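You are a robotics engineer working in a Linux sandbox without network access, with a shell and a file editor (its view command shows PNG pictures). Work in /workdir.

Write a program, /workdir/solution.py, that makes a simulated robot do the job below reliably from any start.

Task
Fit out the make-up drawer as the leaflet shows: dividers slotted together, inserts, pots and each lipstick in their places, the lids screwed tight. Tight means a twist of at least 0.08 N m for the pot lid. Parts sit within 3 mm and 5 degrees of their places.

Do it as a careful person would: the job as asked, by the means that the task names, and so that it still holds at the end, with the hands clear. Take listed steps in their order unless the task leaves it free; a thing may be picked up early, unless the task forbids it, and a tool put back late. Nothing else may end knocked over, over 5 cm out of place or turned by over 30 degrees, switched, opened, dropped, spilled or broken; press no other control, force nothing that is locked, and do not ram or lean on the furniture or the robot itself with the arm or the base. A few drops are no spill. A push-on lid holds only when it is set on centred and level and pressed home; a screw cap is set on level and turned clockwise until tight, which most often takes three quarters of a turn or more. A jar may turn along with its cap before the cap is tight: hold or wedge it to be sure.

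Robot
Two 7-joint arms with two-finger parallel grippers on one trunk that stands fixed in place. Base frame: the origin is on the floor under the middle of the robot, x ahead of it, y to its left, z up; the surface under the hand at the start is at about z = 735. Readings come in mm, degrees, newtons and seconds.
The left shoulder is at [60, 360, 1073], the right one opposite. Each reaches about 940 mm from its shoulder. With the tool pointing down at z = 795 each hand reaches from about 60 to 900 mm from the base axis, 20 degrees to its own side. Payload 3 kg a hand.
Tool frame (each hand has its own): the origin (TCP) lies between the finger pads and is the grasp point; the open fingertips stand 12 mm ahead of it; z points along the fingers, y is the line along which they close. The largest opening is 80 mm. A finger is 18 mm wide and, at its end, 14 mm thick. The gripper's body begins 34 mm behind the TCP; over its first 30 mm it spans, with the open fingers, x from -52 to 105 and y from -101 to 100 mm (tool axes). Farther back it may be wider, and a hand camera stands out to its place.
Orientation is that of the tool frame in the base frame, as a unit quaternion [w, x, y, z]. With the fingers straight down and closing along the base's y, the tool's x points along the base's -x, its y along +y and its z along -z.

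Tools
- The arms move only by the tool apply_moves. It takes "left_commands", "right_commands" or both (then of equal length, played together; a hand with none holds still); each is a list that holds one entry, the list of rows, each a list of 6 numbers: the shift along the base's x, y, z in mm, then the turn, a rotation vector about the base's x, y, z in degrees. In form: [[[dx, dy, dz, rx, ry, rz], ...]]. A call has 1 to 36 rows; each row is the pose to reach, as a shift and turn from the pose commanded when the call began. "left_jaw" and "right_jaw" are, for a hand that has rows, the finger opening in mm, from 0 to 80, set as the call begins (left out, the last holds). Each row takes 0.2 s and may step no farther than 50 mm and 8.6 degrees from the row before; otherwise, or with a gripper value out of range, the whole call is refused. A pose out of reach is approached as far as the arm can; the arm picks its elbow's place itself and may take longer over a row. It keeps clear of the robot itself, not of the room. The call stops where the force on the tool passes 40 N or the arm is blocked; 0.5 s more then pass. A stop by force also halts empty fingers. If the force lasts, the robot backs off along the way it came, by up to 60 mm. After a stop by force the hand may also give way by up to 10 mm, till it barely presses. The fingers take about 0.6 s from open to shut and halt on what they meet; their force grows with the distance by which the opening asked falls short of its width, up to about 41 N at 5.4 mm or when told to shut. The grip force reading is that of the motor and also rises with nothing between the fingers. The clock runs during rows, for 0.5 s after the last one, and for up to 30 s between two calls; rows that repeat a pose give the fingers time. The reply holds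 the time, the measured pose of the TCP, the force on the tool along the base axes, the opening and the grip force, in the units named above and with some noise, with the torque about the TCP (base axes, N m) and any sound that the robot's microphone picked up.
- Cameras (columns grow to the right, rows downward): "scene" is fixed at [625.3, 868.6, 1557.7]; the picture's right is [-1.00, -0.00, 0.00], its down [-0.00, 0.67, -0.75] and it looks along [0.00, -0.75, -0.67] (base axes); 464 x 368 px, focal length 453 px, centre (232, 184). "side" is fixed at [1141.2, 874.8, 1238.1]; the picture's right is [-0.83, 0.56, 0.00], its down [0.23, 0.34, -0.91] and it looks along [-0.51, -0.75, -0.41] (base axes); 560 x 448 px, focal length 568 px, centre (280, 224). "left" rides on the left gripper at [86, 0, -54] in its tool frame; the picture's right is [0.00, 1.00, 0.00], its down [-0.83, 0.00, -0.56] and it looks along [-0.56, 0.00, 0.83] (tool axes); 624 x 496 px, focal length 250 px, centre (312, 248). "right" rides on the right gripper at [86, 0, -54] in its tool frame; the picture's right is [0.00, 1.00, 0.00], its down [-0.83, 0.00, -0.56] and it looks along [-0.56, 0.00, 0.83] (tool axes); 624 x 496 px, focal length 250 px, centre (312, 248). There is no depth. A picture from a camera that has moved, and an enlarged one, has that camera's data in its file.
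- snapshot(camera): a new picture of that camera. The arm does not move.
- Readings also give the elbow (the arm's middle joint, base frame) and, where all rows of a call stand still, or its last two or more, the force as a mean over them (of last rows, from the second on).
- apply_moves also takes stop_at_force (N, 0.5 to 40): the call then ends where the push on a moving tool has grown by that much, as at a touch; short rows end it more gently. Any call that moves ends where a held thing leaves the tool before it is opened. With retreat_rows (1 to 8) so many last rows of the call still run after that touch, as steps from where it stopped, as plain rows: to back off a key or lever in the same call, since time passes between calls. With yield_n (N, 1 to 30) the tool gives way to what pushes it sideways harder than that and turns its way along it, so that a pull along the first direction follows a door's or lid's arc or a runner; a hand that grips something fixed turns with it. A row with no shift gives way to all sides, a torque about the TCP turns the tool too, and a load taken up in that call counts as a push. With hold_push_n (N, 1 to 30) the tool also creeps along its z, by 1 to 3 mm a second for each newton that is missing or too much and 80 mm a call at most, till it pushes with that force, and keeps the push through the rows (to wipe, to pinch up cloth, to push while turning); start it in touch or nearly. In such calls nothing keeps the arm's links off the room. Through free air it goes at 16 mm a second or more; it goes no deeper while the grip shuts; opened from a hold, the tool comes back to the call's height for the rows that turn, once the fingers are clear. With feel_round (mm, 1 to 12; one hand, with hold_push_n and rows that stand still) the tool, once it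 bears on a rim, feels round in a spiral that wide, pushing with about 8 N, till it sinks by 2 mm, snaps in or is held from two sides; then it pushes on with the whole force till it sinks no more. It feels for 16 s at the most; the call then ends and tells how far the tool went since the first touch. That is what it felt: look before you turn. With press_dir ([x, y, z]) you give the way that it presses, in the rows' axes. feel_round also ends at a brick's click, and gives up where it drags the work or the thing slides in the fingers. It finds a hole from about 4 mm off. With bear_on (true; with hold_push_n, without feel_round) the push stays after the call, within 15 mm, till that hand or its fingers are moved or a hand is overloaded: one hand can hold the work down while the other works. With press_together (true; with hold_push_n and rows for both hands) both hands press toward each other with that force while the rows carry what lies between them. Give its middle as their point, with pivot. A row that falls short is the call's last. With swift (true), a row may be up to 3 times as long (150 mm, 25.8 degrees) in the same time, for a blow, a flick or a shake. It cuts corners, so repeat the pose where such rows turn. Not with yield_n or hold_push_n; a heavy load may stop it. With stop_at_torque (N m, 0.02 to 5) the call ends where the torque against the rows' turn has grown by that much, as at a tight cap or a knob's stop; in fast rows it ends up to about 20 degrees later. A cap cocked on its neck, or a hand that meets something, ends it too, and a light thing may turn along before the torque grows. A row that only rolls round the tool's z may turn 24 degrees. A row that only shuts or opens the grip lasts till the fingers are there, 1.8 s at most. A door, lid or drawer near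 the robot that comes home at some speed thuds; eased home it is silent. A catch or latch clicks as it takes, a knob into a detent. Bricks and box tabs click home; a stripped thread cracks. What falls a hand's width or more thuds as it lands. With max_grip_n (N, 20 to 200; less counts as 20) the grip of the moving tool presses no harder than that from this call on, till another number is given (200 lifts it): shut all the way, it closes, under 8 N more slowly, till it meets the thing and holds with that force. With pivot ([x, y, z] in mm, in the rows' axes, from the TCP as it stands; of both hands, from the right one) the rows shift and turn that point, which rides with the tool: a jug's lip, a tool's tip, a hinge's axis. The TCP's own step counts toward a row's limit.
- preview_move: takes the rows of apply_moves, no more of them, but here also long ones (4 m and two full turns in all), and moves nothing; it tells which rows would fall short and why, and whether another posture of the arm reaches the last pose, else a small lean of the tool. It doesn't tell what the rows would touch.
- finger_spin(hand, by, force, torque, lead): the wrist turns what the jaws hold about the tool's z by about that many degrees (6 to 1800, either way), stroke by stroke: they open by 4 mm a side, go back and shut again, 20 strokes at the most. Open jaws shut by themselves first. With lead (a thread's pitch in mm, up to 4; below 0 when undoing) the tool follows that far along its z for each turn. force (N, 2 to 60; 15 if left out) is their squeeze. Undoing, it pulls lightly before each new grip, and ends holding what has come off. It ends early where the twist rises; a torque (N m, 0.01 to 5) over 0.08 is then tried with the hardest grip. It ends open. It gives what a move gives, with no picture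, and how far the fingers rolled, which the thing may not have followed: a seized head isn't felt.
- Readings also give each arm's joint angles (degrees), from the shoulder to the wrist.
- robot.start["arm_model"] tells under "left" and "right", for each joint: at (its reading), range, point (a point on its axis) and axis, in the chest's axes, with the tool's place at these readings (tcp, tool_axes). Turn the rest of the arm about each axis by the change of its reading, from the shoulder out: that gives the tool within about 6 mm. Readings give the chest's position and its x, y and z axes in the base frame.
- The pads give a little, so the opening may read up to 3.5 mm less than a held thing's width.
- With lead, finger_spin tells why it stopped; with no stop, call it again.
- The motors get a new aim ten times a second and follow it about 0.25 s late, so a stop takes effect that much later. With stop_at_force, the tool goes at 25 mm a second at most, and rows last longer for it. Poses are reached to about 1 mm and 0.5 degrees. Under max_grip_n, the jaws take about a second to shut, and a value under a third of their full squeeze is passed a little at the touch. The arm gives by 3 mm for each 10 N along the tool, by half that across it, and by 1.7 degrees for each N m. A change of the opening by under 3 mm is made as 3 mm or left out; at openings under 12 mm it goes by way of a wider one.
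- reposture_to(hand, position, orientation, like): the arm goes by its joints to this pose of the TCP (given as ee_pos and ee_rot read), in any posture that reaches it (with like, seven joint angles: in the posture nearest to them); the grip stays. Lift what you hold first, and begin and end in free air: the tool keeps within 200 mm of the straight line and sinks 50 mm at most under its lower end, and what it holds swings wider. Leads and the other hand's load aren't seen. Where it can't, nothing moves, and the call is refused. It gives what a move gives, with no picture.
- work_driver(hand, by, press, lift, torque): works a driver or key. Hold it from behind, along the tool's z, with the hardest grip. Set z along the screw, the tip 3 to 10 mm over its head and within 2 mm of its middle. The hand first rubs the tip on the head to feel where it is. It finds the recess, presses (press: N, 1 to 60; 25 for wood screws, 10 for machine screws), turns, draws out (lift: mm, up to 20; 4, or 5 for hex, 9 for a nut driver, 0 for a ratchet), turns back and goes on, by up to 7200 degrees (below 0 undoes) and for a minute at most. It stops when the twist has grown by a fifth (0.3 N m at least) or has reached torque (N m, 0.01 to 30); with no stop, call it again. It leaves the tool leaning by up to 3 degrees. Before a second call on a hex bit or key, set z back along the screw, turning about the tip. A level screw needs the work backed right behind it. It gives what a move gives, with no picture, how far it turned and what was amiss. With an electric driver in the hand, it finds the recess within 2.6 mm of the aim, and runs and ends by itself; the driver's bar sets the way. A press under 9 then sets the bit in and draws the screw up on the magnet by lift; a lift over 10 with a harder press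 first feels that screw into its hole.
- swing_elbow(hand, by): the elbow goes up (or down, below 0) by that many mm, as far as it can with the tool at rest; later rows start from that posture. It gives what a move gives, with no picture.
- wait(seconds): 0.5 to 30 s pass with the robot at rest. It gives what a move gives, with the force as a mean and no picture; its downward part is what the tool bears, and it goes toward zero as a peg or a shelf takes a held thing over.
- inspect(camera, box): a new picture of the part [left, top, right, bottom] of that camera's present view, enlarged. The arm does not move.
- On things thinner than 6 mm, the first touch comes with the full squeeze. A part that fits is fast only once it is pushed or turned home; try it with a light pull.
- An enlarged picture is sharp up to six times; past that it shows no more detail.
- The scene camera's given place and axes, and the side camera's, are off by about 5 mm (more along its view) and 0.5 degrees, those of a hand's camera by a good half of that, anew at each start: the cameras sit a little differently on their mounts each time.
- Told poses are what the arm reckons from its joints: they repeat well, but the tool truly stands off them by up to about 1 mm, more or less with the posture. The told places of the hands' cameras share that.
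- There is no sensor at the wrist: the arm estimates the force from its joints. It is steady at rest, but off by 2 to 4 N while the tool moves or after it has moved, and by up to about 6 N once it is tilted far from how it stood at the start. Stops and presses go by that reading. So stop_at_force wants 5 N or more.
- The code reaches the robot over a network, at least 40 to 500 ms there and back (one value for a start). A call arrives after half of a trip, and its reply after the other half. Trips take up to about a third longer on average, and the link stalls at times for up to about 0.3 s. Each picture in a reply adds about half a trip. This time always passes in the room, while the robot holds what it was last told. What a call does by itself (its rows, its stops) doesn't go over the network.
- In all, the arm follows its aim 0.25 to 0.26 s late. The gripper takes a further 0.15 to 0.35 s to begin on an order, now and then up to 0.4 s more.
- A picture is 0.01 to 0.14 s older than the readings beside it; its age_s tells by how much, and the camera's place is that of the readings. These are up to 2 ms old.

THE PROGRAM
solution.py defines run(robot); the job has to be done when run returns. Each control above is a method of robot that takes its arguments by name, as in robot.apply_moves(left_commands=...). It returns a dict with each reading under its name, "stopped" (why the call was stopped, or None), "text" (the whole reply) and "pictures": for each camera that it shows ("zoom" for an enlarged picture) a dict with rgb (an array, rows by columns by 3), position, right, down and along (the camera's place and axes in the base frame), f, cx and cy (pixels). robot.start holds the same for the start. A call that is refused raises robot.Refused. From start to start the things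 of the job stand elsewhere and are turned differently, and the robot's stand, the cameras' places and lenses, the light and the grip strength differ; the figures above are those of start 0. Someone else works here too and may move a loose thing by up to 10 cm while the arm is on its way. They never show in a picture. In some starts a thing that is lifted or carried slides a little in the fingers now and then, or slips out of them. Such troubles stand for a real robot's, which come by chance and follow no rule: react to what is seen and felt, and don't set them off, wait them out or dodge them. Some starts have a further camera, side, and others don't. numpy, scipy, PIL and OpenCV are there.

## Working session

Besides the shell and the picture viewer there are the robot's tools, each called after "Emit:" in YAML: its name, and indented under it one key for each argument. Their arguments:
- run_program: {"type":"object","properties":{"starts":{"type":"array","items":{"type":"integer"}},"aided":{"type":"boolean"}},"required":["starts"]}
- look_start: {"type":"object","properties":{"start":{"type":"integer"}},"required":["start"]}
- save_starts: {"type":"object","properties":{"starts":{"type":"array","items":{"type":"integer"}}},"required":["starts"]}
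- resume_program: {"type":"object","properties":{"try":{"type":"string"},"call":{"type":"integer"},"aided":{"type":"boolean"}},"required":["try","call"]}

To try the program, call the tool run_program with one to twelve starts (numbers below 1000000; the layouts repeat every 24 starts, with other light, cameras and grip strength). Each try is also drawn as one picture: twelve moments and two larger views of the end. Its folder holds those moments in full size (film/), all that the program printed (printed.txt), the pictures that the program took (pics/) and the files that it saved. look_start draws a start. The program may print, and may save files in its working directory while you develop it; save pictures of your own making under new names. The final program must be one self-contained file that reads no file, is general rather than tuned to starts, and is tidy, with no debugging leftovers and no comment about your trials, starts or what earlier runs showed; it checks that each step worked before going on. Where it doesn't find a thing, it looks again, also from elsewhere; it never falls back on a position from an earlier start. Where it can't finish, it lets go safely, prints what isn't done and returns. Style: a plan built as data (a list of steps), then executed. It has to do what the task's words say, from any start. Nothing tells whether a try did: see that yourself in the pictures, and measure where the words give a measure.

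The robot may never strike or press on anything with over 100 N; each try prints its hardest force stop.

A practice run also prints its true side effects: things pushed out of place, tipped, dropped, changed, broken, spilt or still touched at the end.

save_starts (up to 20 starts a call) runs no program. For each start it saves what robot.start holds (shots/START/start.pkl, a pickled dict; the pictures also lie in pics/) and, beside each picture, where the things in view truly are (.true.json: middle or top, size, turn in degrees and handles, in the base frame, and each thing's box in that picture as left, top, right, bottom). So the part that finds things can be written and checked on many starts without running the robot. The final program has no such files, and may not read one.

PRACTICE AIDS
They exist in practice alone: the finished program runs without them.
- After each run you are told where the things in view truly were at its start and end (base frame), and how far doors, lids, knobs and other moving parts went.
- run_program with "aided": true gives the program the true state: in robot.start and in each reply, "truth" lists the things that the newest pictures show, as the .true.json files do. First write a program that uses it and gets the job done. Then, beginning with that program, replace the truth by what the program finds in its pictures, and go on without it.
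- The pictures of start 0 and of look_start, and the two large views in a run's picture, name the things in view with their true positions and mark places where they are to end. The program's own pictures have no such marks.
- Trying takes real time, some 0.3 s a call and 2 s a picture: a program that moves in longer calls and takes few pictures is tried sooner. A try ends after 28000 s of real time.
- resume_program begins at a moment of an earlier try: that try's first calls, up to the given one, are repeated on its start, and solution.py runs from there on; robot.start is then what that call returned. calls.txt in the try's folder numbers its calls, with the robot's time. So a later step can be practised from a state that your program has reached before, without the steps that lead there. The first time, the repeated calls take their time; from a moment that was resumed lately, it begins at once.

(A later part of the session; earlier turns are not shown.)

```bash
cd /workdir && cat src/g_handle*
```

```text
# ---------------------------------------------------------------- picking and placing

# A place for a thing: its host (None: the table), its pose in the host, the height there of the first edge that it has to
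# pass on the way down, how far aside it keeps until then, and the least drop.
Place = namedtuple('Place', 'host pose mouth aside drop', defaults=((0, 0), 0))
# A grip: the tool's pose and the side that it comes from, both in the thing's frame, the width and depth held, and its pitch.
Grip = namedtuple('Grip', 'pose side width depth pitch cost')
# One way to carry a thing: the opening to take it with, the pose that it is to have in its host,
# the opening to leave it with, and how far above that pose the fingers must let go.
Way = namedtuple('Way', 'arm grip opening goal release drop', defaults=(None,) * 4)


def face_grips(shape, face, hold):
    """The grips from the side that the z of a face's frame points to."""
    found, body = [], hand_points(80)[hand_points(80)[:, 2] < -30]
    for heading, offset, depth, pitch in itertools.product(hold.headings, hold.offsets, hold.depths, range(-28, 29, 7)):
        height = hold.top - depth + depth / 2 * np.cos(np.radians(pitch)) + 9 * abs(np.sin(np.radians(pitch)))
        pose = face @ frame(0, 0, height, heading) @ tool_pose(-offset, 0, 0, 0, pitch) @ frame(z=depth / 2 - FINGERTIP)
        if shape.depth(np.eye(4), apply(pose, body)).max() < -5:
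            cost = abs(pitch) / 7 + abs(offset) / 40 + (hold.depths[0] - depth) / 3
            found.append(Grip(pose, face[:3, 2], hold.width, depth, pitch, cost))
    return found


@lru_cache
def top_grips(shape, hold):
    return face_grips(shape, np.eye(4), hold)


@lru_cache
def side_grips(shape, box, period):
    """The grips on a block from its other sides. A plate can also be taken from above anywhere along it, or aslant by its edges."""
    found, plate = [], box[1] < 6
    aslant = [face @ twist([0, 0, 0, roll, 0, 0]) for face in FACES[2:4] for roll in (-32, -16, 16, 32)]
    for face in FACES + aslant if plate else FACES[1:]:
        size = abs(face[:3, :3]) @ box
        base = frame(z=box[2] / 2) @ inv(face) @ frame(z=-size[2] / 2)
        axes = [k for k in (0, 1) if size[k] < 62]
        for k in [k for k in axes if abs(face[k, 2]) < 0.5] or axes:
            end = size[1 - k] / 2 - 10
            hold = Hold(size[k], size[2], (14, 8), (90 - 90 * k, 270 - 90 * k), np.linspace(-end, end, 2 * int(end / 24 + 0.9) + 1))
            if plate and size[k] > 6:
                hold = hold._replace(depths=(size[2] + 4, size[2] - 0.5))
            elif not period:
                hold = hold._replace(offsets=(0,), **(dict(headings=ANY) if face is FACES[1] else dict(depths=(26,))))
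            found += face_grips(shape, base, hold)
    return found


def tool_at(pose, grip, back=0.0):
    """The tool's pose for a grip on a thing at a pose, so far back along its way in."""
    return pose @ frame(*back * grip.side) @ grip.pose


def frame_of(host):
    return np.eye(4) if host is None else host.pose


def pressing(point, heading, pitch):
    """The tool pose at which the lowest edge of the fingertips lies across a point."""
    return tool_pose(*point, heading, pitch) @ frame(-9 * np.sign(pitch), 0, -FINGERTIP)


class Handler(Surveyor):
    """Takes things up and sets them into their places."""

    # ---- choosing a way

    def hand_room(self, tool, opening, thing):
        return self.clearance(apply(tool, hand_points(opening)), thing)

    def opening_for(self, thing, start, grip):
        """The cost and the widest opening with which the fingers fit around a thing, or None."""
        tool = tool_at(start, grip, max(0, 7 - grip.depth))
        for cost, slack, margin in ((0, 7, 3), (0.7, 4.5, 1.5), (2, 2.5, 0.7), (3, 1.5, 0.3)):
            opening = max(grip.width + 2 * slack, 13)
            if self.hand_room(tool, opening, thing) > margin:
                shuts = all(self.hand_room(tool, width, thing) > 0 for width in np.arange(grip.width + 2, opening, 6))
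                return (cost, opening) if shuts else None
        return None

    def release_for(self, thing, way, place):
        """The cost, the opening and the drop with which the fingers can let go of a thing, or None."""
        tool = frame_of(place.host) @ way.goal @ way.grip.pose
        guided = min(0.55 * (place.mouth - place.pose[2, 3]), 15)
        for drop, (cost, slack) in itertools.product(np.arange(place.drop, guided + 0.1, 2), ((0, 4), (0.3, 1.5))):
            opening = max(way.grip.width + 2 * slack, 13)
            if self.hand_room(raised(tool, drop), opening, thing) > 0.6:
                return cost + (drop - place.drop) / 6, opening, drop
        return None

    def takings(self, thing, start, grips):
        """The arms and grips that reach a thing at a pose from above, with their costs."""
        for arm, grip in itertools.product(self.arms, grips):
            slant = np.degrees(np.arccos(np.clip(start[2, :3] @ grip.side, -1, 1)))
            if slant < 48:
                setbacks = sum(abs(grip.pose[:3, 1] @ other.pose[:3, 1]) > 0.9 for other in thing.failed_grips)
                strain = arm.strain_below(start @ grip.pose) + (arm.pose[2, 3] > HIGH)
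                yield grip.cost + slant / 10 + 2 * setbacks + strain, Way(arm, grip)

    def ways(self, thing, start, place, takings=None):
        """The ways to carry a thing from a pose to a place, or just to take it, with their costs, the easiest first."""
        if takings is None:
            takings = self.takings(thing, start, top_grips(thing.shape, thing.kind.hold))
        options, order = [], itertools.count()

        def offer(cost, way):
            if cost < np.inf:
                heapq.heappush(options, (cost, next(order), way))

        for taking in takings:
            offer(*taking)
        while options:
            cost, _, way = heapq.heappop(options)
            if way.opening is None:
                if taking := self.opening_for(thing, start, way.grip):
                    offer(cost + taking[0], way._replace(opening=taking[1]))
            elif place is None or way.release:
                yield cost, way
            elif way.goal is None:
                roll = way.arm.posture(start @ way.grip.pose)[2]
                for turn in range(0, 360, thing.kind.period or 45):
                    goal = place.pose @ frame(yaw=turn)
                    leave = frame_of(place.host) @ goal @ way.grip.pose
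                    offer(cost + way.arm.strain_below(leave) + abs(roll - way.arm.posture(leave)[2]) / 150, way._replace(goal=goal))
            elif leaving := self.release_for(thing, way, place):
                offer(cost + leaving[0], way._replace(release=leaving[1], drop=leaving[2]))

    def effort(self, thing, start, place):
        return next(self.ways(thing, start, place), [np.inf])[0]

    def onward(self, thing, way, place):
        """The cost and the easiest way to a place with a given arm and grip; None if there is none."""
        return next(self.ways(thing, thing.pose, place, [(0, Way(*way[:3]))]), None)

    def choose(self, thing, place, takings=None):
        """The easiest way that the robot confirms it can follow, or None."""
        for cost, way in itertools.islice(self.ways(thing, thing.pose, place, takings), 20):
            self.park(self.other(way.arm))
            ends = [thing.pose] if place is None else [thing.pose, frame_of(place.host) @ way.goal]
            stops = [[at_height(tool, TABLE + 150), tool] for tool in (end @ way.grip.pose for end in ends)]
            if way.arm.reaches([pose for over, tool in stops for pose in (over, tool, over)]):
                log('way', thing.kind.name, way.arm.side, 'cost', float(cost), 'at', way.grip.pose[:3, 3], 'pitch', round(pitch_of(thing.pose @ way.grip.pose)), 'stretch', [round(way.arm.posture(s[1])[0]) for s in stops], way.opening, way.release, way.drop)
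                return way
        return None

    # ---- picking

    def watch(self, arm, thing):
        """Make sure that the things that stand around one are still where they were."""
        if gone := self.gone([t for t in self.loose() if t is not thing and apart(t.pose, thing.pose) < 160], [arm.look()]):
            self.lose(*gone)

    def relook(self, arm, thing):
        """Find a thing anew from close by."""
        if thing.carrier is self.rack:
            views = [arm.look()]
            self.sight_host(arm, self.rack, views)
            found = fit(thing.shape, thing.pose, views, [2, 0.3, 0, 0, 0, 0.2], [12, 0, 0, 0, 0, 0], others=self.bodies(thing))
        else:
            views = [arm.look(np.vstack([thing.corners + [x, y, 0] for x, y in square(12)]))]
            if tilt_of(thing.pose) < 1 and thing.kind not in DIVIDERS:
                found = settle(thing.kind, thing.pose, views, self.bodies(thing))
                found = found._replace(pose=nearest_twin(found.pose, thing.pose, thing.kind.period))
            else:
                thing.views = thing.views + views
                pose = polish(thing.kind, thing.pose, thing.views, self.bodies(thing)).pose
                found = refit(thing.shape, pose, views, self.bodies(thing))
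        log('relook', thing.kind.name, untwist(inv(thing.pose) @ found.pose), found.score, found.count)
        if found.count > 25:
            if found.score < 0.5 or norm(untwist(inv(thing.pose) @ found.pose)[3:5]) > 20:
                self.lose(thing)
            thing.pose = found.pose

    def close_on(self, thing, way):
        """Feel down to a grip and shut the fingers. A flat thing is taken with the fingertips on what it lies on."""
        arm, grip = way.arm, way.grip
        target = tool_at(thing.pose, grip, -2 * (grip.depth < 6))
        for _ in range(2):
            touched = arm.feel(target)
            short = norm(arm.pose[:3, 3] - tool_at(thing.pose, grip)[:3, 3])
            if short < (3 if touched or grip.depth < 6 else 1.2):
                break
        log('grip', thing.kind.name, untwist(inv(tool_at(thing.pose, grip)) @ arm.pose))
        if short > 3.5 or not max(grip.width - 5, 1.5) < arm.jaws(0) < grip.width + 2.5:
            thing.failed_grips.append(grip)
            if thing.carrier is None:
                self.forget(thing)
            arm.jaws(way.opening)
            arm.go(tool_at(thing.pose, grip, grip.depth + 15), 10)
            raise Trouble(f'the fingers did not get hold of the {thing.kind.name}')

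    def grasp(self, thing, way):
        arm, grip = way.arm, way.grip
        clear = max(grip.depth, thing.kind.hold.depths[0])
        self.travel(arm, raised(tool_at(thing.pose, grip, clear + 12), 48), way.opening)
        self.relook(arm, thing)
        self.watch(arm, thing)
        for _ in range(3):
            arm.go(tool_at(thing.pose, grip, clear + 12))
            self.relook(arm, thing)
            if norm(untwist(inv(arm.pose) @ tool_at(thing.pose, grip, clear + 12))) < 4:
                break
        if self.hand_room(tool_at(thing.pose, grip, max(0, 7 - grip.depth)), way.opening, thing) < -0.5:
            raise Trouble(f'the fingers have no room around the {thing.kind.name}')
        self.close_on(thing, way)

    def take_over(self, thing, way):
        """Note that a thing is in a hand now, squared and centred by the fingers."""
        thing.hand_to(way.arm)
        thing.views, thing.failed_grips = [], []
        off = untwist(thing.local @ way.grip.pose)
        thing.way = way
        thing.local = thing.gripped = twist(off * [thing.kind is not POT, 0, 1, 0, 1, 0]) @ inv(way.grip.pose)

    def pick(self, thing, way):
        self.grasp(thing, way)
        stood, thing.origin = tilt_of(thing.pose) < 1, (way.arm, way.arm.pose)
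        self.take_over(thing, way)
        way.arm.go(raised(way.arm.pose, 25), 8)
        if not stood:
            self.sight_load(way.arm, thing, [way.arm.look(), way.arm.look(thing.corners)], 0)

    # ---- placing

    def sight_load(self, arm, thing, views, doubt=0.055):
        """Measure where the held thing sits in the hand: as it was gripped, unless a slide fits better by more than the doubt."""
        start, others = arm.pose @ thing.gripped, self.bodies(thing) + self.other(arm).body
        pivot = arm.pose @ inv(tool_pose(0, 0, 0, 0, thing.way.grip.pitch))
        sigma, spans = ([0, 0.7, 0.3, 0.2, 0.2, 0.5], None) if thing.kind in DIVIDERS else ([1, 0.7, 0.7, 0.5, 1, 2], [2, 1, 0, 0, 0, 0])
        firm = fit(thing.shape, start, views, sigma, spans, pivot, others)
        slides = [fit(thing.shape, pivot @ frame(z=-down) @ inv(pivot) @ start, views, np.maximum(sigma, [1, 0, 2.5, 0, 2.5, 0]),
                      [0, 1, 3, 0, 8, 0], pivot, others) for down in (-2, 2, 7, 12) if doubt < 1]
        best = max([firm] + slides, key=lambda f: contrast(thing.shape, f.pose, views, others) * (1 + doubt * (f is firm)))
        log('load', 'SLID' * (best is not firm), *[x for f in (firm, best)[:1 + (best is not firm)] for x in (untwist(inv(pivot) @ f.pose @ inv(start) @ pivot), f.score, contrast(thing.shape, f.pose, views, others))], best.count, arm.width)
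        if best.score < 0.25:
            raise Trouble(f'the {thing.kind.name} is not to be seen in the hand')
        thing.pose = best.pose
        if best is not firm:
            thing.gripped = thing.local

    def sight(self, arm, thing, host, doubt=0.055):
        """Measure the held thing and its host. Gives the pictures."""
        views = [arm.look(None if host in (self.drawer, self.rack, None) else host.corners), arm.look(thing.corners)]
        self.sight_load(arm, thing, views, doubt)
        if host is not None:
            self.sight_host(arm, host, views)
        return views

    def line_up(self, arm, thing, place, way):
        """Tell whether the held thing is right over the mouth of its place; if it is not, move it there."""
        goal = frame_of(place.host) @ at_height(way.goal, place.mouth + 2.5)
        turn = untwist(goal @ inv(thing.pose))[3:]
        log('miss', untwist(inv(goal) @ thing.pose), arm.stray, arm.moves)
        if norm(turn) < 0.7 and abs(np.radians(turn[2])) * thing.shape.size[0] < 0.7:
            if norm(goal[:3, 3] - thing.pose[:3, 3]) < 1.3:
                return True
            turn *= 0
        # The arm cannot turn by less than half a degree, so a fine turn is made by way of a wider one.
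        tool, wide = (twist([*goal[:3, 3], *by]) @ frame(*-thing.pose[:3, 3]) @ arm.pose
                      for by in (turn, turn + [0, 0, 2 * (0 < norm(turn) < 0.7)]))
        arm.play(arm.line(arm.pose, raised(wide, 5), 3, 2)[-28:] + [raised(tool, dz) for dz in (4, 2.5, 1, 0)], stop_at_force=7)
        return False

    def lower(self, arm, thing, place, way):
        """Lower the lined-up thing into its place. Tells whether it went all the way in."""
        seat = raised(frame_of(place.host) @ way.goal, way.drop)
        tool = frame(*seat[:3, 3] - thing.pose[:3, 3]) @ arm.pose
        arm.feel(raised(tool, -3 * (way.drop == 0)), step=1.5, start=at_height(tool, arm.pose[2, 3]))
        log('down', thing.pose[2, 3] - seat[2, 3], untwist(inv(seat) @ thing.pose), arm.force)
        leeway = max(5, 0.3 * (place.mouth - way.goal[2, 3]) - way.drop) if thing.kind in DIVIDERS else 2.5
        return thing.pose[2, 3] < seat[2, 3] + leeway

    def set_in(self, arm, thing, place, way, gate):
        """Bring a held thing down beside the walls to the mouth of its place, and lower it into that."""
        self.sight(arm, thing, place.host)
        arm.go(at_height(frame_of(place.host) @ gate, thing.pose[2, 3]) @ inv(thing.local))
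        if arm.feel(frame_of(place.host) @ gate @ inv(thing.local)):
            raise Trouble(f'the {thing.kind.name} met something on its way down')
        for again in (False, True, True, True):
            for count in range(6):
                self.sight(arm, thing, place.host, 0 if again and not count else 0.055)
                if self.line_up(arm, thing, place, way):
                    break
            start = arm.pose
            if self.lower(arm, thing, place, way):
                return
            log('RETRY')
            arm.go(raised(start, 3), 4)
        raise Trouble(f'the {thing.kind.name} did not go in')

    def sight_groove(self, divider, seat, views):
        """Turn the drawer about the far one of two grooves till the near one, which the camera sees best, fits exactly."""
        end = divider.shape.size[0] / 2 * np.sign(apply(inv(divider.pose), views[0].eye)[0])
        sides = Shape(DRAWER.shape.solids, [apply(seat, [(0.97 * end, y, 0), (end, y, 0)]) for y in (-2.35, 2.35)], 0.1)
        found = fit(sides, self.drawer.pose, views, [0, 0, 0, 0, 0, 1], None, self.drawer.pose @ seat @ frame(-end),
                    self.bodies(self.drawer), reaches=(1.5, 1, 0.8))
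        log('groove', untwist(inv(self.drawer.pose @ seat @ frame(end)) @ found.pose @ seat @ frame(end)), found.score, found.count)
        if found.score > 0.7:
            self.drawer.pose = found.pose

    def set_level(self, arm, divider, host, rest):
        """Lower a held divider onto an edge, where it turns level in the fingers: its tilt cannot be seen from the hand."""
        tool = host.pose @ rest @ inv(divider.local)
        arm.go(at_height(tool, arm.pose[2, 3]))
        arm.feel(raised(tool, 18))
        if not arm.feel(raised(tool, -8), step=1.5):
            raise Trouble(f'the {divider.kind.name} has slid in the fingers')
        log('rim', arm.pose[2, 3] - tool[2, 3], arm.force)
        divider.pose = host.pose @ levelled(inv(host.pose) @ divider.pose, rest[2, 3])
        divider.gripped = divider.local
        arm.go(raised(arm.aim, 6), 3)

    def slot_in(self, arm, divider, place, way, gate):
        """Set a held divider level beside its grooves or its slot in the rack, and lower it into them."""
        self.sight_host(arm, place.host, [arm.look()])
        self.set_level(arm, divider, place.host, at_height(gate, place.mouth))
        views = self.sight(arm, divider, place.host, 1)
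        if place.host is self.drawer:
            self.sight_groove(divider, at_height(way.goal, RIM), views)
        for _ in range(10):
            if self.line_up(arm, divider, place, way):
                break
        start = arm.pose
        if not self.lower(arm, divider, place, way):
            log('RETRY')
            arm.go(raised(start, 60), 8)
            raise Trouble(f'the {divider.kind.name} did not go in')

    def put(self, thing, place, way):
        arm, plate = way.arm, thing.kind in DIVIDERS
        gate = frame(*place.aside) @ at_height(way.goal, place.mouth + 2.5)
        above = frame_of(place.host) @ gate
        self.travel(arm, at_height(above, max(TABLE + 72, above[2, 3] + (100 if plate else 20))) @ inv(thing.local))
        if place.host and place.host.carrier:
            self.sight_host(arm, place.host.carrier, [arm.look()])
        (self.slot_in if plate else self.set_in)(arm, thing, place, way, gate)
        thing.hand_to(place.host)
        thing.local = way.goal
        arm.jaws(way.release)
        arm.go(raised(arm.aim, thing.kind.hold.depths[0] + 35), 8)

    # ---- pressing with the fingertips

    def reach_down(self, points, thing, shift=(0, 0, 0)):
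        """The arm and the tool pose with which the shut fingertips most easily press on a thing at one of some points,
        with room to draw it along by a shift; None if there is none."""
        options, path = [], np.linspace(0, shift, int(norm(shift) / 3) + 1)[:, None] + [0, 0, 2]
        for point, arm, pitch, turn in itertools.product(points, self.arms, (0, 7, 14, 21, -7, -14), range(0, 360, 15)):
            tool = pressing(point, heading_of(arm.pose) + turn, pitch)
            strain = max(arm.strain_below(tool), arm.strain(frame(*shift) @ tool))
            options.append((strain + abs(pitch) / 7 + abs(wrap(turn)) / 90 + 2 * (arm.pose[2, 3] > HIGH), arm, tool))
        for cost, arm, tool in sorted(options, key=itemgetter(0)):
            if cost < np.inf and self.clearance(np.vstack(apply(tool, hand_points(0)) + path), thing) > 1:
                return arm, tool
        return None

    def touch(self, arm, tool, force=6, above=4):
        """Feel down to a pose at which the fingertips should meet something. Gives how much higher they met it."""
        arm.go(raised(tool, above), 8)
        if not arm.feel(raised(tool, -8 - force / 3), force, 1.5):
            raise Trouble('the fingertips met nothing')
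        return arm.pose[2, 3] - tool[2, 3]

    def rub(self, arm, centre, target, turn, push):
        """Press the touching fingertips on a thing, draw its centre to a target, turn it about that, and lift off."""
        touch, down = inv(frame(*centre)) @ arm.pose, dict(hold_push_n=push, press_dir=[0, 0, -1])
        arm.play([arm.pose] * 6, **down)
        shares = np.r_[np.linspace(0, 1, int(norm(target - centre) / 4) + 2)[1:], np.ones(int(abs(turn) / 8.3) + 2)]
        turns = np.r_[np.linspace(0, turn, len(shares) - 1), turn]
        rows = [frame(*centre + share * (target - centre), 0, angle) @ touch for share, angle in zip(shares, turns)]
        for part in np.array_split(rows, len(rows) // 37 + 1):
            arm.play([at_height(row, arm.pose[2, 3]) for row in part], **down)
        log('rub', arm.side, round(pitch_of(arm.pose)), turn, push, 'off', arm.pose[:2, 3] - rows[-1][:2, 3], arm.force)
        arm.play([raised(arm.pose, dz) for dz in (4, 12, 22, 32, 32)])
```

```bash
cd /workdir && cat src/g_pass* src/i_plan*
```

```text
# ---------------------------------------------------------------- turning things over, from hand to hand

STAND_OFF = 190


def hands_apart(first, second):
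    """Whether two hands can hold a thing with these grips, and come and go, without touching."""
    for grip, other in ((first, second), (second, first)):
        solid, points = hand_shape(round(other.width + 12), True), hand_points(round(grip.width + 12))
        for back, other_back in ((0, 0), (20, 0), (50, 0), (0, 20), (0, 50)):
            if solid.depth(tool_at(np.eye(4), other, other_back), apply(tool_at(np.eye(4), grip, back), points)).max() > -4:
                return False
    return True


class Passer(Handler):
    """Brings a thing that lies the wrong way up into a grip from above by passing it from hand to hand."""

    def meetings(self, thing, ways):
        """Poses of a thing over the table in which two hands can hold it, each from its own side, the easiest first."""
        left, right = (apply(way.grip.pose, [0, 0, -250]) for way in sorted(ways, key=lambda way: -way.arm.sign))
        square_up = twist([0, 0, 0, *Rotation.align_vectors([[0, 1, 0]], [left - right])[0].as_rotvec(degrees=True)])
        rolled = [twist([0, 0, 0, 0, roll, 0]) @ square_up @ frame(*-thing.shape.middle) for roll in range(0, 360, 15)]
        dips = [np.array([(pose @ way.grip.pose)[2, 1:3] for way in ways]) for pose in rolled]
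        rolled = [(pose, dip[:, 1].sum()) for pose, dip in zip(rolled, dips) if abs(dip[:, 0]).max() < 0.8 and dip[:, 1].max() < 0.15]
        options = []
        for x, y in lattice(range(320, 701, 60), range(-480, 481, 60)):
            inside, beside = -gap(square(1, x, y), self.table), gap(square(1, x, y), self.drawer.outline)
            spot, here = abs(bearing((x, y))) / 15 + max(0, 3 - inside / 40) + np.clip(1.5 - beside / 40, 0, 1.5), []
            for (pose, dip), turn in itertools.product(rolled * int(inside > 0), range(-45, 46, 15)):
                pose = frame(x, y, TABLE + 130, turn) @ pose
                strain = sum(way.arm.strain(tool_at(pose, way.grip, back), 30) for way in ways for back in (0, STAND_OFF))
                here += [(spot + strain + 2 * dip + abs(turn - bearing((x, y))) / 50, pose)] * int(strain < np.inf)
            options += sorted(here, key=itemgetter(0))[:12:3]
        for _, pose in sorted(options, key=itemgetter(0)):
            hands = [apply(tool_at(pose, way.grip, back), hand_points(80)) for way in ways for back in (0, 60, 120, STAND_OFF)]
            points = np.vstack(hands + [apply(pose, thing.shape.points)])
            if apply(inv(self.leaflet.pose), points)[:, 1].max() < 40:
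                for lift in range(-70, 80, 15):
                    if self.clearance(points + [0, 0, lift], thing) > 22:
                        yield raised(pose, lift)
                        break

    def first_grips(self, thing, start):
        """The ways to take a thing at a pose by any of its sides, the easiest first."""
        grips = side_grips(thing.shape, thing.kind.box, thing.kind.period) + top_grips(thing.shape, thing.kind.hold)
        return self.ways(thing, start, None, self.takings(thing, start, grips))

    def chain(self, thing, place):
        """The easiest row of grips, in one hand after the other, that ends with a way to a place; None if there is none."""
        tops, sides = top_grips(thing.shape, thing.kind.hold), side_grips(thing.shape, thing.kind.box, thing.kind.period)
        nexts = {arm: [(6 + grip.cost, Way(arm, grip, grip.width + 12)) for grip in sides if grip.pitch == 0] for arm in self.arms}
        for arm, grip in itertools.product(self.arms, tops):
            way = Way(arm, grip, max(grip.width + 12, 13))
            cost, onward = self.onward(thing, way, place) or (9, None)
            if onward or thing.kind not in DIVIDERS:
                nexts[arm].append((grip.cost + cost, way._replace(goal=place.pose)))
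        firsts, order = itertools.islice(self.first_grips(thing, thing.pose), 40), itertools.count()
        options, unreachable = [(cost, next(order), [way]) for cost, way in firsts], set()
        for _ in range(4000):
            if not options:
                break
            cost, _, ways = heapq.heappop(options)
            if id(ways[0]) in unreachable or len(ways) > 1 and not hands_apart(ways[-2].grip, ways[-1].grip):
                continue
            if ways[-1].goal is None:
                for more, way in nexts[self.other(ways[-1].arm)]:
                    if len(ways) < 2 or way.goal is not None:
                        heapq.heappush(options, (cost + more, next(order), ways + [way]))
            elif not self.choose(thing, None, [(0, ways[0])]):
                unreachable.add(id(ways[0]))
            elif all(next(self.meetings(thing, pair), None) is not None for pair in zip(ways, ways[1:])):
                log('chain', cost, [(w.arm.side, w.grip.side.round(), w.grip.pose[:3, 3].round(), w.grip.pitch) for w in ways])
                return ways
        return None

    def hand_over(self, thing, way):
        """Pass a held thing to the other hand, which takes it in a given way."""
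        giver, taker = thing.way, way.arm
        self.park(taker)
        for pose in itertools.islice(self.meetings(thing, [giver, way]), 24):
            offer, start = pose @ inv(thing.local), tool_at(pose, way.grip, STAND_OFF)
            if giver.arm.reaches([raised(offer, 60), offer, tool_at(pose, giver.grip, STAND_OFF)]):
                self.route(giver.arm, offer)
                if taker.reaches([start, pose @ way.grip.pose]):
                    break
        else:
            raise Trouble(f'the hands cannot meet to pass on the {thing.kind.name}')
        log('meeting', apply(pose, thing.shape.middle), offer[:3, 2], start[:3, 2])
        self.sight_load(giver.arm, thing, [giver.arm.look(), giver.arm.look(thing.corners)], 0)
        self.route(taker, tool_at(thing.pose, way.grip, STAND_OFF), way.opening)
        try:
            for back in (60, 15):
                taker.go(tool_at(thing.pose, way.grip, way.grip.depth + back), 25)
                pivot = frame(*apply(thing.pose, thing.shape.middle)) @ frame(*-taker.pose[:3, 3]) @ taker.pose
                views, others = [taker.look(thing.corners)], self.bodies(thing) + giver.arm.body
                swung = [giver.arm.pose @ twist([0, 0, 0, 0, swing, 0]) @ thing.local for swing in (0, -2.5, 2.5, -5, 5)]
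                found = max((fit(thing.shape, pose, views, [2, 2, 1, 1, 1, 1], [4, 4, 0, 0, 0, 0], pivot, others) for pose in swung),
                            key=merit_of)
                log('offered', untwist(inv(pivot) @ found.pose @ inv(thing.pose) @ pivot), found.score, found.count)
                if found.score < 0.4:
                    raise Trouble(f'the {thing.kind.name} is not to be seen in the {giver.arm.side} hand')
                thing.pose = found.pose
            self.close_on(thing, way)
        except Trouble:
            taker.go(tool_at(thing.pose, way.grip, STAND_OFF), 25, way.opening)
            self.park(taker)
            raise
        retreat = frame(*thing.pose[:3, :3] @ giver.grip.side * STAND_OFF) @ giver.arm.pose
        self.take_over(thing, way)
        giver.arm.jaws(giver.grip.width + 12)
        with suppress(FellShort):
            giver.arm.go(retreat, 20)
        self.park(giver.arm)
        self.sight_load(taker, thing, [taker.look(), taker.look(thing.corners)], 0)


# ---------------------------------------------------------------- the plan, in the leaflet's order

# needs: the parts that have to be in their places before the step.
Step = namedtuple('Step', 'action part needs kind place', defaults=((), None, None))
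ATTEMPTS = 10


def grooves(x, y, yaw, aside, drop=0):
    return Place('drawer', frame(x, y, FLOOR, yaw), RIM, aside, drop)


def cell(x, y):
    return Place('drawer', frame(x, y, FLOOR), GRID, (-2.5 * np.sign(x) * (abs(x) > 90), -2.5 * np.sign(y)))


def hole(x, y):
    return Place('lipstick stand', frame(x, y, 12 if y > 0 else 6), 40 if y > 0 else 33)


LONGS = {'back long divider': 32, 'front long divider': -32}
SHORTS = {'left short divider': -64, 'middle short divider': 0, 'right short divider': 64}
INSERTS = ((CADDY, -32, -64), (PAD, 32, 0), (STAND, -32, 64))
LIPSTICKS = ((RED, -13.5, -13.5), (ORANGE, 13.5, -13.5), (BLACK, -13.5, 13.5), (BLUE, 13.5, 13.5))
CORNERS = {'back left': (-96, 64), 'back right': (96, 64), 'front left': (-96, -64), 'front right': (96, -64)}
PLAN = [
    Step(Job.survey_table, 'drawer'),
    *[Step(Job.fit_in, part, ['drawer'], LONG, grooves(0, y, 0, (0, 8))) for part, y in LONGS.items()],
    # A short divider is let go just before the notches interlock, so that it can find its own way into them.
    *[Step(Job.fit_in, part, LONGS, SHORT, grooves(x, 0, 90, (8, 0), 15)) for part, x in SHORTS.items()],
    *[Step(Job.fit_in, kind.name, SHORTS, kind, cell(x, y)) for kind, x, y in INSERTS],
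    *[Step(Job.fit_in, kind.name, [STAND.name], kind, hole(x, y)) for kind, x, y in LIPSTICKS],
    *[Step(Job.fit_in, f'{corner} pot', SHORTS, POT, cell(*xy)) for corner, xy in CORNERS.items()],
    *[step for corner, xy in CORNERS.items() for step in (
        Step(Job.fit_in, f'{corner} lid', [f'{corner} pot'], LID, Place(f'{corner} pot', frame(z=LID_RESTING), POT_HEIGHT)),
        *[Step(action, f'{corner} lid', [f'{corner} lid'], LID, cell(*xy)) for action in (Job.screw_down, Job.tighten, Job.centre)])],
    Step(Job.look_over, 'drawer', ['drawer']),
]


def run(robot):
    job, attempts = Job(robot), [0] * len(PLAN)
    while True:
        left = [k for k, step in enumerate(PLAN) if (step.action, step.part) not in job.done]
        ready = [k for k in left if attempts[k] < ATTEMPTS and all(part in job.parts for part in PLAN[k].needs)]
        if not ready:
            break
        job.attempt(PLAN[ready[0]], attempts[ready[0]] > 0)
        attempts[ready[0]] += 1
    for arm in job.arms:
        with suppress(Trouble, robot.Refused):
            job.park(arm)
    print('Not done: ' + ', '.join(dict.fromkeys(PLAN[k].part for k in left)) if left else 'The drawer is fitted out.')
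```

```bash
cd /workdir && cat src/h_job*; cat mk.py x_dev.py x_run.py rep.sh
```

```text
# ---------------------------------------------------------------- the job

GENTLE_PUSH, LIGHT_PUSH, FIRM_PUSH, PRESS_OPENING = 6, 10, 24, 20


class Job(Passer):
    """Carries out the steps of the plan. parts holds the things that are in their places, by name."""

    def __init__(self, robot):
        super().__init__(robot)
        self.parts, self.seats, self.done = {}, {}, set()

    def survey_table(self, step):
        self.take_stock()
        self.parts[step.part] = self.drawer

    def place_of(self, step):
        return step.place._replace(host=self.parts[step.place.host])

    def undo(self, part, why):
        """Count a part as not in its place after all, so that its steps come up again."""
        del self.parts[part]
        self.done = {(action, name) for action, name in self.done if name != part}
        raise Trouble(why)

    # ---- bringing things within reach

    def rack_room(self, pose):
        """How near the rack and its dividers would come to other things at a pose."""
        riders = self.riders(self.rack)
        points = np.vstack([apply(pose @ t.local, t.shape.points) for t in riders] + [apply(pose, self.rack.shape.points)])
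        return self.clearance(np.c_[points[:, :2], np.full(len(points), TABLE + 10)], self.rack, *riders)

    def rack_path(self, kind, place):
        """The small slide and turn of the rack that best brings its dividers of a kind within reach, or None."""
        start, options = self.rack.pose, []
        for shift, turn in [(0, 0), *itertools.product(range(-40, 41, 8), range(-24, 25, 8))]:
            path = [start @ frame(0, share * shift, 0, share * turn) for share in np.linspace(0.1, 1, 10)]
            near_home = apart(path[-1], self.rack_home) < 42 and abs(yaw_of(inv(self.rack_home) @ path[-1])) < 25
            if not options or near_home and min(map(self.rack_room, path[1::2])) > 3:
                self.rack.pose = path[-1]
                cost = max(self.effort(t, t.pose, place) for t in self.riders(self.rack) if t.kind is kind)
                options.append((cost + abs(shift) / 40 + abs(turn) / 24 + 1, path) if options else (cost, None))
                self.rack.pose = start
        return min(options, key=itemgetter(0))[1]

    def shift_rack(self, path):
        """Move the rack along a path, holding it by a divider."""
        start, riders = self.rack.pose, self.riders(self.rack)
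        log('shift rack', untwist(inv(start) @ path[-1]))
        handle = min(riders, key=lambda t: self.effort(t, t.pose, None))
        takings = []
        for cost, way in self.takings(handle, handle.pose, top_grips(handle.shape, handle.kind.hold)):
            tools = [pose @ handle.local @ way.grip.pose for pose in path]
            room = self.clearance(np.vstack([apply(tool, hand_points(13)) for tool in tools]), self.rack, *riders)
            if room > 3:
                takings.append((cost + way.arm.strain_below(tools[-1]) + max(0, 8 - room), way))
        way = self.choose(handle, None, takings)
        if way is None:
            raise Trouble('the rack is out of reach')
        self.grasp(handle, way)
        arm, grip = way.arm, inv(start) @ way.arm.pose
        arm.play([pose @ grip for pose in path + path[-1:]], stop_at_force=15)
        self.rack.pose = levelled(arm.pose @ inv(grip), TABLE)
        arm.jaws(way.opening)
        arm.go(raised(arm.pose, 90), 15)
        self.sight_host(arm, self.rack, [arm.look()])

    def rests(self, thing):
        """Places to set a thing aside: free slots for a divider, else spots among the other things with room for the fingers."""
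        if thing.kind in DIVIDERS:
            return [Place(self.rack, frame(0, y, RACK_FLOOR), RACK_RIBS, (0, 5.4)) for y in self.free_slots(thing)]
        points = ground(self.drawer.pose[:3, 3], 500, 20, TABLE).reshape(-1, 3)
        outlines = [t.outline for t in self.things if t is not thing and t.carrier is None]
        return [Place(None, frame(x, y, TABLE, yaw), TABLE) for x, y, _ in points if gap(square(1, x, y), self.table) < -30
                and min(gap(disc(50) + [x, y], outline) for outline in outlines) > 0 for yaw in (0, 45)]

    def relay(self, thing, place):
        """Set an upright thing down where another grip, or the other arm, can take it on to its place. Tells whether it did."""
        rests = self.rests(thing) if tilt_of(thing.pose) < 20 and self.effort(thing, thing.pose, None) < np.inf else []
        costs = [self.effort(thing, thing.pose, rest) + self.effort(thing, frame_of(rest.host) @ rest.pose, place) for rest in rests]
        for k in np.argsort(costs)[:5]:
            if costs[k] < np.inf and (way := self.choose(thing, rests[k])):
                log('relay to', rests[k].pose[:2, 3], costs[k], len(rests))
                self.pick(thing, way)
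                self.put(thing, rests[k], way)
                return True
        return False

    def turn_over(self, thing, place):
        """Pass a thing from hand to hand into a grip from above, and put it in its place or aside. Tells whether it did."""
        ways = self.chain(thing, place)
        if ways:
            self.pick(thing, ways[0])
            for way in ways[1:]:
                self.hand_over(thing, way)
            if onward := self.onward(thing, thing.way, place):
                self.put(thing, place, onward[1])
            else:
                self.set_aside(thing)
        return bool(ways)

    def draw_out(self, thing):
        """Drag a thing that the fingers cannot get around into the open, with the fingertips pressed on top of it."""
        skin, middle = apply(raised(thing.pose, 1), thing.shape.skin[0]), apply(thing.pose, thing.shape.middle)
        lengthwise = frame(yaw=bearing(thing.pose[:, thing.shape.size.argmax()]))
        spots = [(middle + lengthwise[:3, 0] * share * thing.shape.size.max())[:2] for share in (0, -0.2, 0.2)]
        tops = [(*spot, skin[norm(skin[:, :2] - spot, axis=1) < 16, 2].max() - 1) for spot in spots]
        shifts = [apply(lengthwise, [x, y, 0]) for distance in (25, 45, 70) for x, y in disc(distance, 12)]
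        room = min(self.clearance(skin, thing), 0) - 0.5
        for shift in sorted(shifts, key=lambda shift: norm(shift) + gap(square(1, *(middle + shift)[:2]), self.table) / 4):
            end, swept = frame(*shift) @ thing.pose, np.vstack(skin + np.linspace(0, shift, 25)[:, None])
            if self.clearance(swept, thing) > room and any(self.first_grips(thing, end)) and (press := self.reach_down(tops, thing, shift)):
                log('nudge', thing.kind.name, shift)
                arm, tool = press
                self.travel(arm, raised(tool, 40), 0)
                self.touch(arm, tool, above=10)
                self.rub(arm, middle[:2], (middle + shift)[:2], 0, GENTLE_PUSH)
                thing.pose, thing.failed_grips = end, []
                self.forget(thing)
                return
        raise Trouble(f'the fingers cannot get at the {thing.kind.name}')

    # ---- putting things in

    def supply(self, kind, place):
        """The thing of a kind, not yet used, to take for a place: one that is in the way, else the easiest to carry."""
        self.seek_missing()
        for _ in range(2):
            spare = [t for t in self.things if t.kind is kind and t not in self.parts.values()]
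            if spare:
                return min(spare, key=lambda t: len(spare) > 1 and (
                    not self.lies_in(t, place), t.tries // 3, not self.in_the_way(t), self.effort(t, t.pose, place),
                    t.carrier is not None))
            if not self.seek_everywhere(kind):
                raise Trouble(f'no {kind.name} is to be found')

    def in_the_way(self, thing):
        """Whether a loose thing lies in the drawer or across the dividers in the rack, and can be taken from there."""
        below = (self.drawer, *self.riders(self.rack)) * (thing.carrier is None)
        return any(gap(thing.outline, t.outline) < -4 for t in below) and any(self.first_grips(thing, thing.pose))

    def lies_in(self, thing, place):
        """Whether a thing has got into a place, if not all the way."""
        goal = frame_of(place.host) @ place.pose
        off = untwist(inv(nearest_twin(goal, thing.pose, thing.kind.period)) @ thing.pose)
        return norm(off[:2]) < 4 and norm(off[3:]) < 8 and off[2] < max(3, 0.6 * (place.mouth - place.pose[2, 3]))

    def carry(self, thing, place):
        """Bring a thing to its place, or at least to where it is easier to take."""
        thing.tries += 1
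        if thing.carrier is self.rack and self.effort(thing, thing.pose, place) > 9:
            if path := self.rack_path(thing.kind, place):
                self.shift_rack(path)
        if thing.carrier is None and len(thing.failed_grips) > 3:
            self.draw_out(thing)
        elif way := self.choose(thing, place):
            self.pick(thing, way)
            self.put(thing, place, way)
        elif not self.relay(thing, place) and not self.turn_over(thing, place):
            self.draw_out(thing)

    def press_home(self, divider, seat):
        """Push a divider down into its grooves and notches, and feel that it is down."""
        before = self.drawer.pose
        press = self.reach_down(apply(before @ seat, [[0, 0, DIVIDER_HEIGHT]]), divider)
        if press is None:
            raise Trouble(f'the fingertips cannot get at the {divider.kind.name}')
        arm, tool = press
        self.travel(arm, raised(tool, 55), 0)
        self.sight_host(arm, self.drawer, [arm.look()])
        tool = self.drawer.pose @ inv(before) @ tool
        high = self.touch(arm, tool, 12, 55)
        log('pressed', high)
        if 1.5 <= high < 19:
            high = self.touch(arm, tool, 25, high + 5)
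            log('pressed', high)
        arm.go(raised(tool, 55), 15)
        if high >= 1.5:
            self.lose(divider)

    def confirm(self, thing, place):
        """See that a thing sits in its place."""
        seat = nearest_twin(place.host.pose @ place.pose, thing.pose, thing.kind.period)
        arm = min(self.arms, key=lambda arm: norm(arm.pose[:3, 3] - seat[:3, 3]))
        thing.hand_to(place.host)
        thing.pose = seat
        if norm(arm.pose[:3, 3] - seat[:3, 3]) > 120:
            self.glance(self.nearest_arm(seat[:3, 3]), seat[:3, 3], TABLE + 130)
        views = [arm.look(), arm.look(thing.corners)]
        self.sight_host(arm, self.drawer, views)
        spans = [0, 0, 0, 0, 0, 0] if thing.kind in DIVIDERS else [3, 3, 0, 0, 0, 4]
        found = fit(thing.shape, thing.pose, views, [2, 2, 0.7, 0.3, 0.3, 3], spans, others=self.bodies(thing))
        log('check', thing.kind.name, untwist(inv(thing.pose) @ found.pose), found.score, found.count)
        if found.score < 0.55:
            self.lose(thing)

    def fit_in(self, step):
        place = self.place_of(step)
        for _ in range(4):
            thing = self.supply(step.kind, place)
            if self.lies_in(thing, place):
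                break
            self.carry(thing, place)
        else:
            raise Trouble(f'the {thing.kind.name} has not got to its place')
        if thing.kind in DIVIDERS:
            self.press_home(thing, place.pose)
        self.confirm(thing, place)
        self.parts[step.part], self.seats[step.part] = thing, place.pose

    # ---- screwing lids tight

    def stroke_for(self, lid):
        """The length, the arm, the first heading and the pitch of a long clockwise stroke on top of a lid."""
        top, best = np.r_[lid.pose[:2, 3], TABLE + FLOOR + LID_SEATED + LID_HEIGHT], (0, None)
        skin = hand_points(PRESS_OPENING)
        for pitch, arm in itertools.product((0, 7, -7, 14, -14, 17, 20), sorted(self.arms, key=lambda arm: arm.pose[2, 3] > HIGH)):
            headings = bearing(top - arm.shoulder) + np.sort(arm.sign * np.arange(*arm.roll_range, 8))[::-1]
            tools = [pressing(top, heading, pitch) for heading in headings]
            free = [arm.strain_below(tool) < np.inf and self.clearance(apply(tool, skin), lid, lid.carrier) > -0.5 for tool in tools]
            for ok, run in itertools.groupby(zip(headings, free), key=lambda pair: pair[1]):
                run = [heading for heading, _ in run]
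                if ok and run[0] - run[-1] - 8 > best[0]:
                    best = (min(run[0] - run[-1] - 8, 280), arm, run[0] - 4, pitch)
            if best[0] >= 70:
                break
        if best[0] < 24:
            raise Trouble('the lid is out of reach')
        return best

    def over_lid(self, step, whole=False):
        """Hover over a lid and see where its pot stands. Gives the arm, the tool's pose on the lid and the room to turn."""
        lid = self.parts[step.part]
        pot = lid.carrier
        length, arm, heading, pitch = self.stroke_for(lid)
        heading -= 0 if whole else min(length / 2 - 12, 40)
        self.travel(arm, raised(pressing(apply(lid.pose, [0, 0, LID_HEIGHT]), heading, pitch), 28), PRESS_OPENING)
        self.sight_host(arm, self.drawer, [arm.look()])
        views = [arm.look(np.vstack([pot.corners, lid.corners]))]
        found = fit(pot.shape.plus(lid.shape, lid.local), levelled(pot.pose, TABLE + FLOOR), views, [2, 2, 0.3, 0, 0, 3],
                    [5, 5, 0, 0, 0, 7], others=self.bodies(lid, pot))
        log('pot', untwist(inv(self.drawer.pose @ step.place.pose) @ nearest_twin(found.pose, self.drawer.pose, 90)), found.score, found.count)
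        if found.score < 0.35:
            raise Trouble('the lid is not to be seen on its pot')
        pot.pose = found.pose
        return arm, pressing(apply(lid.pose, [0, 0, LID_HEIGHT]), heading, pitch), length

    def turn_lid(self, step, arm, turn, push):
        self.rub(arm, self.parts[step.part].pose[:2, 3], (self.drawer.pose @ step.place.pose)[:2, 3], turn, push)

    def screw_down(self, step):
        """Turn a lid clockwise under a light push until it sinks no further."""
        lid, heights, total, push = self.parts[step.part], [], 0, LIGHT_PUSH
        while push < FIRM_PUSH and total < 2500:
            arm, tool, length = self.over_lid(step, whole=True)
            height = lid.local[2, 3] + self.touch(arm, tool)
            log('height', total, height)
            earlier = [before for turned, before in heights if turned <= total - 250]
            heights.append((total, height))
            lid.local = frame(z=max(height - length * THREAD / 360, LID_SEATED))
            if earlier and earlier[-1] - height < 0.55:
                if height < LID_SEATED + 1.5:
                    arm.go(raised(arm.pose, 30), 10)
                    return
                push, heights = push + 6, heights[-1:]
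            self.turn_lid(step, arm, -length, push)
            total += length
        self.undo(step.part, 'the lid does not take the thread')

    def tighten(self, step):
        """Wind a seated lid up in short strokes under a firm push, with which the fingertips slip only when it is tight."""
        for _ in range(4):
            arm, tool, _ = self.over_lid(step)
            self.touch(arm, tool)
            self.turn_lid(step, arm, -22, FIRM_PUSH)

    def centre(self, step):
        """Draw a closed pot back to the middle of its cell, with a push too gentle to loosen the lid."""
        pot = self.parts[step.part].carrier
        for _ in range(6):
            arm, tool, _ = self.over_lid(step)
            goal = nearest_twin(self.drawer.pose @ step.place.pose, pot.pose, 90)
            turn = yaw_of(inv(pot.pose) @ goal)
            if apart(goal, pot.pose) < 1.5 and abs(turn) < 2.5:
                return
            self.touch(arm, tool)
            self.turn_lid(step, arm, turn, GENTLE_PUSH)
        raise Trouble('the pot does not stay in the middle of its cell')

    def look_over(self, step):
        """See once more that all the parts sit in their places, and bring up the steps again for those that do not."""
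        middle = self.drawer.pose[:3, 3]
        arm = self.nearest_arm(middle)
        views = [view for turn in (-70, 0, 70) for view in self.glance(arm, middle, TABLE + 150, turn, self.drawer.corners)]
        self.sight_host(arm, self.drawer, views)
        for part, thing in list(self.parts.items())[1:]:
            found = refit(thing.shape, thing.pose, views, self.bodies(thing), 3)
            seat = nearest_twin(thing.carrier.pose @ self.seats[part], found.pose, thing.kind.period)
            log('FINAL', part, untwist(inv(seat) @ found.pose)[[0, 1, 5]], round(float(found.score), 2), found.count, untwist(inv(found.pose) @ fit(thing.shape, found.pose, views, [2, 2, 2, 1, 1, 2], others=self.bodies(thing)).pose)[2:5])
            if found.score > 0.5 and self.riders(thing):
                thing.pose = found.pose
            if found.count > 60 and found.score < 0.3 and not self.riders(thing):
                self.forget(thing)
                self.undo(part, f'the {part} is not in its place')
            if thing.kind is POT and found.score > 0.5 and (apart(seat, found.pose) > 2.3 or abs(yaw_of(inv(seat) @ found.pose)) > 4):
                self.done -= {(Job.centre, name) for name, lid in self.parts.items() if lid.carrier is thing}

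    # ---- the frame around the steps

    def set_aside(self, thing):
        """Put a held thing down at the nearest resting place."""
        rests = sorted(self.rests(thing), key=lambda rest: apart(frame_of(rest.host) @ rest.pose, thing.pose))
        for rest in rests[:40]:
            if onward := self.onward(thing, thing.way, rest):
                self.put(thing, rest, onward[1])
                return

    def clear_hands(self):
        """Set down whatever a hand still holds, and raise the hands."""
        for arm in self.arms:
            thing = self.load(arm)
            for _ in range(3):
                if thing and thing.carrier is arm and arm.jaws(0) > 1.5:
                    with suppress(Trouble, self.robot.Refused):
                        self.set_aside(thing)
            if thing and thing.carrier is arm:
                with suppress(Trouble, self.robot.Refused):
                    if arm.width > 1.5 and thing.origin[0] is arm:
                        self.travel(arm, raised(thing.origin[1], 25))
                    if arm.width > 1.5:
                        arm.feel(raised(arm.pose, TABLE - 3 - thing.corners[:, 2].min()))
                arm.jaws(max(thing.way.grip.width + 6, 13))
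                log('LET GO', thing.kind.name, thing.pose[:3, 3] - [0, 0, TABLE])
                self.forget(thing)
            if arm.pose[2, 3] < TABLE + 140:
                arm.play(arm.line(arm.pose, at_height(arm.pose, TABLE + 150), 12))

    def attempt(self, step, again):
        """Try a step once, and leave the hands free if it goes wrong."""
        try:
            if again and self.parts:
                self.check_drawer()
            step.action(self, step)
            self.done.add((step.action, step.part))
        except (Trouble, self.robot.Refused) as trouble:
            print(f'{step.part}: {trouble}')
            log('TROUBLE', step.part, trouble)
            self.clear_hands()
#!/usr/bin/env python3
"""build solution.py: src (+ optional dev tail)"""
import sys,glob
src=''.join(open(f).read() for f in sorted(glob.glob('/workdir/src/*.py')))
for t in sys.argv[1:]: src+='\n\n'+open(t).read()
open('/workdir/solution.py','w').write(src); compile(src,'solution.py','exec'); print(len(src.splitlines()),'lines')
import resource, pickle, time, traceback, base64
LOG=open('log.txt','w'); REC=[]; CALLS=[0]
def log(*a):
    f=lambda x: np.array2string(np.asarray(x,float),precision=2,suppress_small=True,max_line_width=200) if isinstance(x,(np.ndarray,float,np.floating)) else str(x)
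    LOG.write(f'[{CALLS[0]}/{len(REC)}] '+' '.join(f(x) for x in a)+'\n'); LOG.flush()
class Counting:
    def __init__(s,r): s._r=r; s.start=r.start; s.Refused=r.Refused
    def __getattr__(s,n):
        g=getattr(s._r,n)
        def call(**k):
            CALLS[0]+=1; r=g(**k)
            if not isinstance(r,dict): return r
            if r.get('stopped') and 'as was asked' not in str(r['stopped']): log('   stopped:',str(r['stopped'])[:160])
            for key in r:
                if 'sound' in key or 'heard' in key: log('   sound:',r[key])
            s.last=r
            for line in str(r['text'] if isinstance(r,dict) else '').splitlines():
                if any(w in line.lower() for w in ('sound','heard','microphone','crack','thud','click')): log('   TEXT:',line[:200])
            return r
        return call
SCENE=[None]
def state_of(sc):
    idx=lambda c: c.side if isinstance(c,Arm) else sc.things.index(c) if c in sc.things else None
    return dict(things=[(t.kind.name,t.local,idx(t.carrier)) for t in sc.things],gripped=[getattr(t,'gripped',None) for t in sc.things],done=[(a.__name__,p) for a,p in getattr(sc,'done',())],parts={n:sc.things.index(t) for n,t in getattr(sc,'parts',{}).items() if t in sc.things},extra={k:getattr(sc,k,None) for k in ('table','rack_home')},arms=[dict(mount=a.mount,white=a.white,camera=a.camera,bias=a.bias.copy(),looks=a.looks,shoulder=a.shoulder,roll_range=a.roll_range,pose=a.pose,width=a.width) for a in sc.arms])
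_look=Arm.look
def look(self,points=None):
    v=_look(self,points)
    REC.append(dict(jpg=cv2.imencode('.jpg',v.rgb,[1,97])[1],told=v.told,pose=v.pose,white=v.white,f=v.focal,centre=v.centre,tool=self.pose,width=self.width,side=self.side,call=CALLS[0],state=state_of(SCENE[0]) if SCENE[0] else None)); return v
Arm.look=look
MARKS={}
def mark(sc,name): MARKS[name]=(CALLS[0],state_of(sc)); log('== mark',name)
def restore(cls,robot,st):
    sc=cls.__new__(cls); sc.robot=robot; sc.arms=[]; sc.things=[]
    for side,d in zip(('left','right'),st['arms']):
        a=Arm.__new__(Arm); a.robot=robot; a.side=side; a.sign=1 if side=='left' else -1; a.bias=np.zeros(3); a.looks=0; a.__dict__.update(d); a.bias=a.bias.copy(); del a.__dict__['camera']; a.parking=tool_pose(346,525*a.sign,1100,0); a.easy_joints=[10,-17,8,135,3,62,17]; a.stray=np.zeros(3); a.moves=0
        if robot is not None:
            r=robot.wait(seconds=0.5); a.note(r); a.lens=View(robot.snapshot(camera=side)['pictures'][side])
        sc.arms.append(a)
    K={k.name:k for k in globals().values() if isinstance(k,Kind)}
    for n,l,c in st['things']: sc.add(K[n],l)
    for t,(n,l,c) in zip(sc.things,st['things']):
        t.carrier=None if c is None else sc.arms[c=='right'] if isinstance(c,str) else sc.things[c]; t.local=l
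    one=lambda k: next((t for t in sc.things if t.kind is k),None)
    sc.drawer,sc.leaflet,sc.rack=one(DRAWER),one(LEAFLET),one(RACK)
    sc.seats={s.part:s.place.pose for s in PLAN if s.action is Job.fit_in}; sc.missing=[]; sc.parts={n:sc.things[i] for n,i in st.get('parts',{}).items()}; sc.__dict__.update(st.get('extra',{}))
    for t,g in zip(sc.things,st.get('gripped',[])): t.gripped=g
    sc.done={(getattr(Job,a),p) for a,p in st.get('done',[])}
    return sc
def dump(): pickle.dump(dict(rec=REC,marks=MARKS),open('rec.pkl','wb'))
def run(robot):
    t0=time.time(); G=globals(); left=[]
    try:
        job=restore(Job,Counting(robot),STATE) if 'STATE' in G else Job(Counting(robot)); SCENE[0]=job
        attempts=[0]*len(PLAN)
        if 'STATE' in G and not job.done: job.done={(s.action,s.part) for s in PLAN[:FIRST]}
        while True:
            left=[k for k,step in enumerate(PLAN[:G.get('LAST',99)]) if (step.action,step.part) not in job.done]
            ready=[k for k in left if attempts[k]<G.get("TRIES",8) and all(part in job.parts for part in PLAN[k].needs)]
            if not ready: break
            n=ready[0]; attempts[n]+=1
            if attempts[n]==1: mark(job,f's{n}')
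            log('#### STEP',n,PLAN[n].part,PLAN[n].action.__name__,'cpu',round(time.process_time()),'MB',resource.getrusage(0).ru_maxrss//1024,round(time.time()-t0))
            job.attempt(PLAN[n],attempts[n]>1)
        mark(job,'end')
        for arm in job.arms: job.park(arm)
    except Exception: log(traceback.format_exc()); print('CRASH')
    print('left',left,'calls',CALLS[0],'pics',len(REC),'time',round(time.time()-t0),'cpu',round(time.process_time()),'MB',resource.getrusage(0).ru_maxrss//1024); dump()
#!/bin/bash
# rep.sh RUNPREFIX: short report of each log
for d in runs/$1_start*; do echo "== $d $(grep -c RETRY $d/log.txt) retries, $(grep -c SLID $d/log.txt) slid"; grep -E "TROUBLE|UNWIND|LET GO|\] sought|chain|stopped|TEXT|Trace|Error|relay|nudge" $d/log.txt | sed 's/; the commanded pose.*//; s/(the readings.*//; s/ in rack.*//' | cut -c1-${2:-150} | head -${3:-30}; done
```

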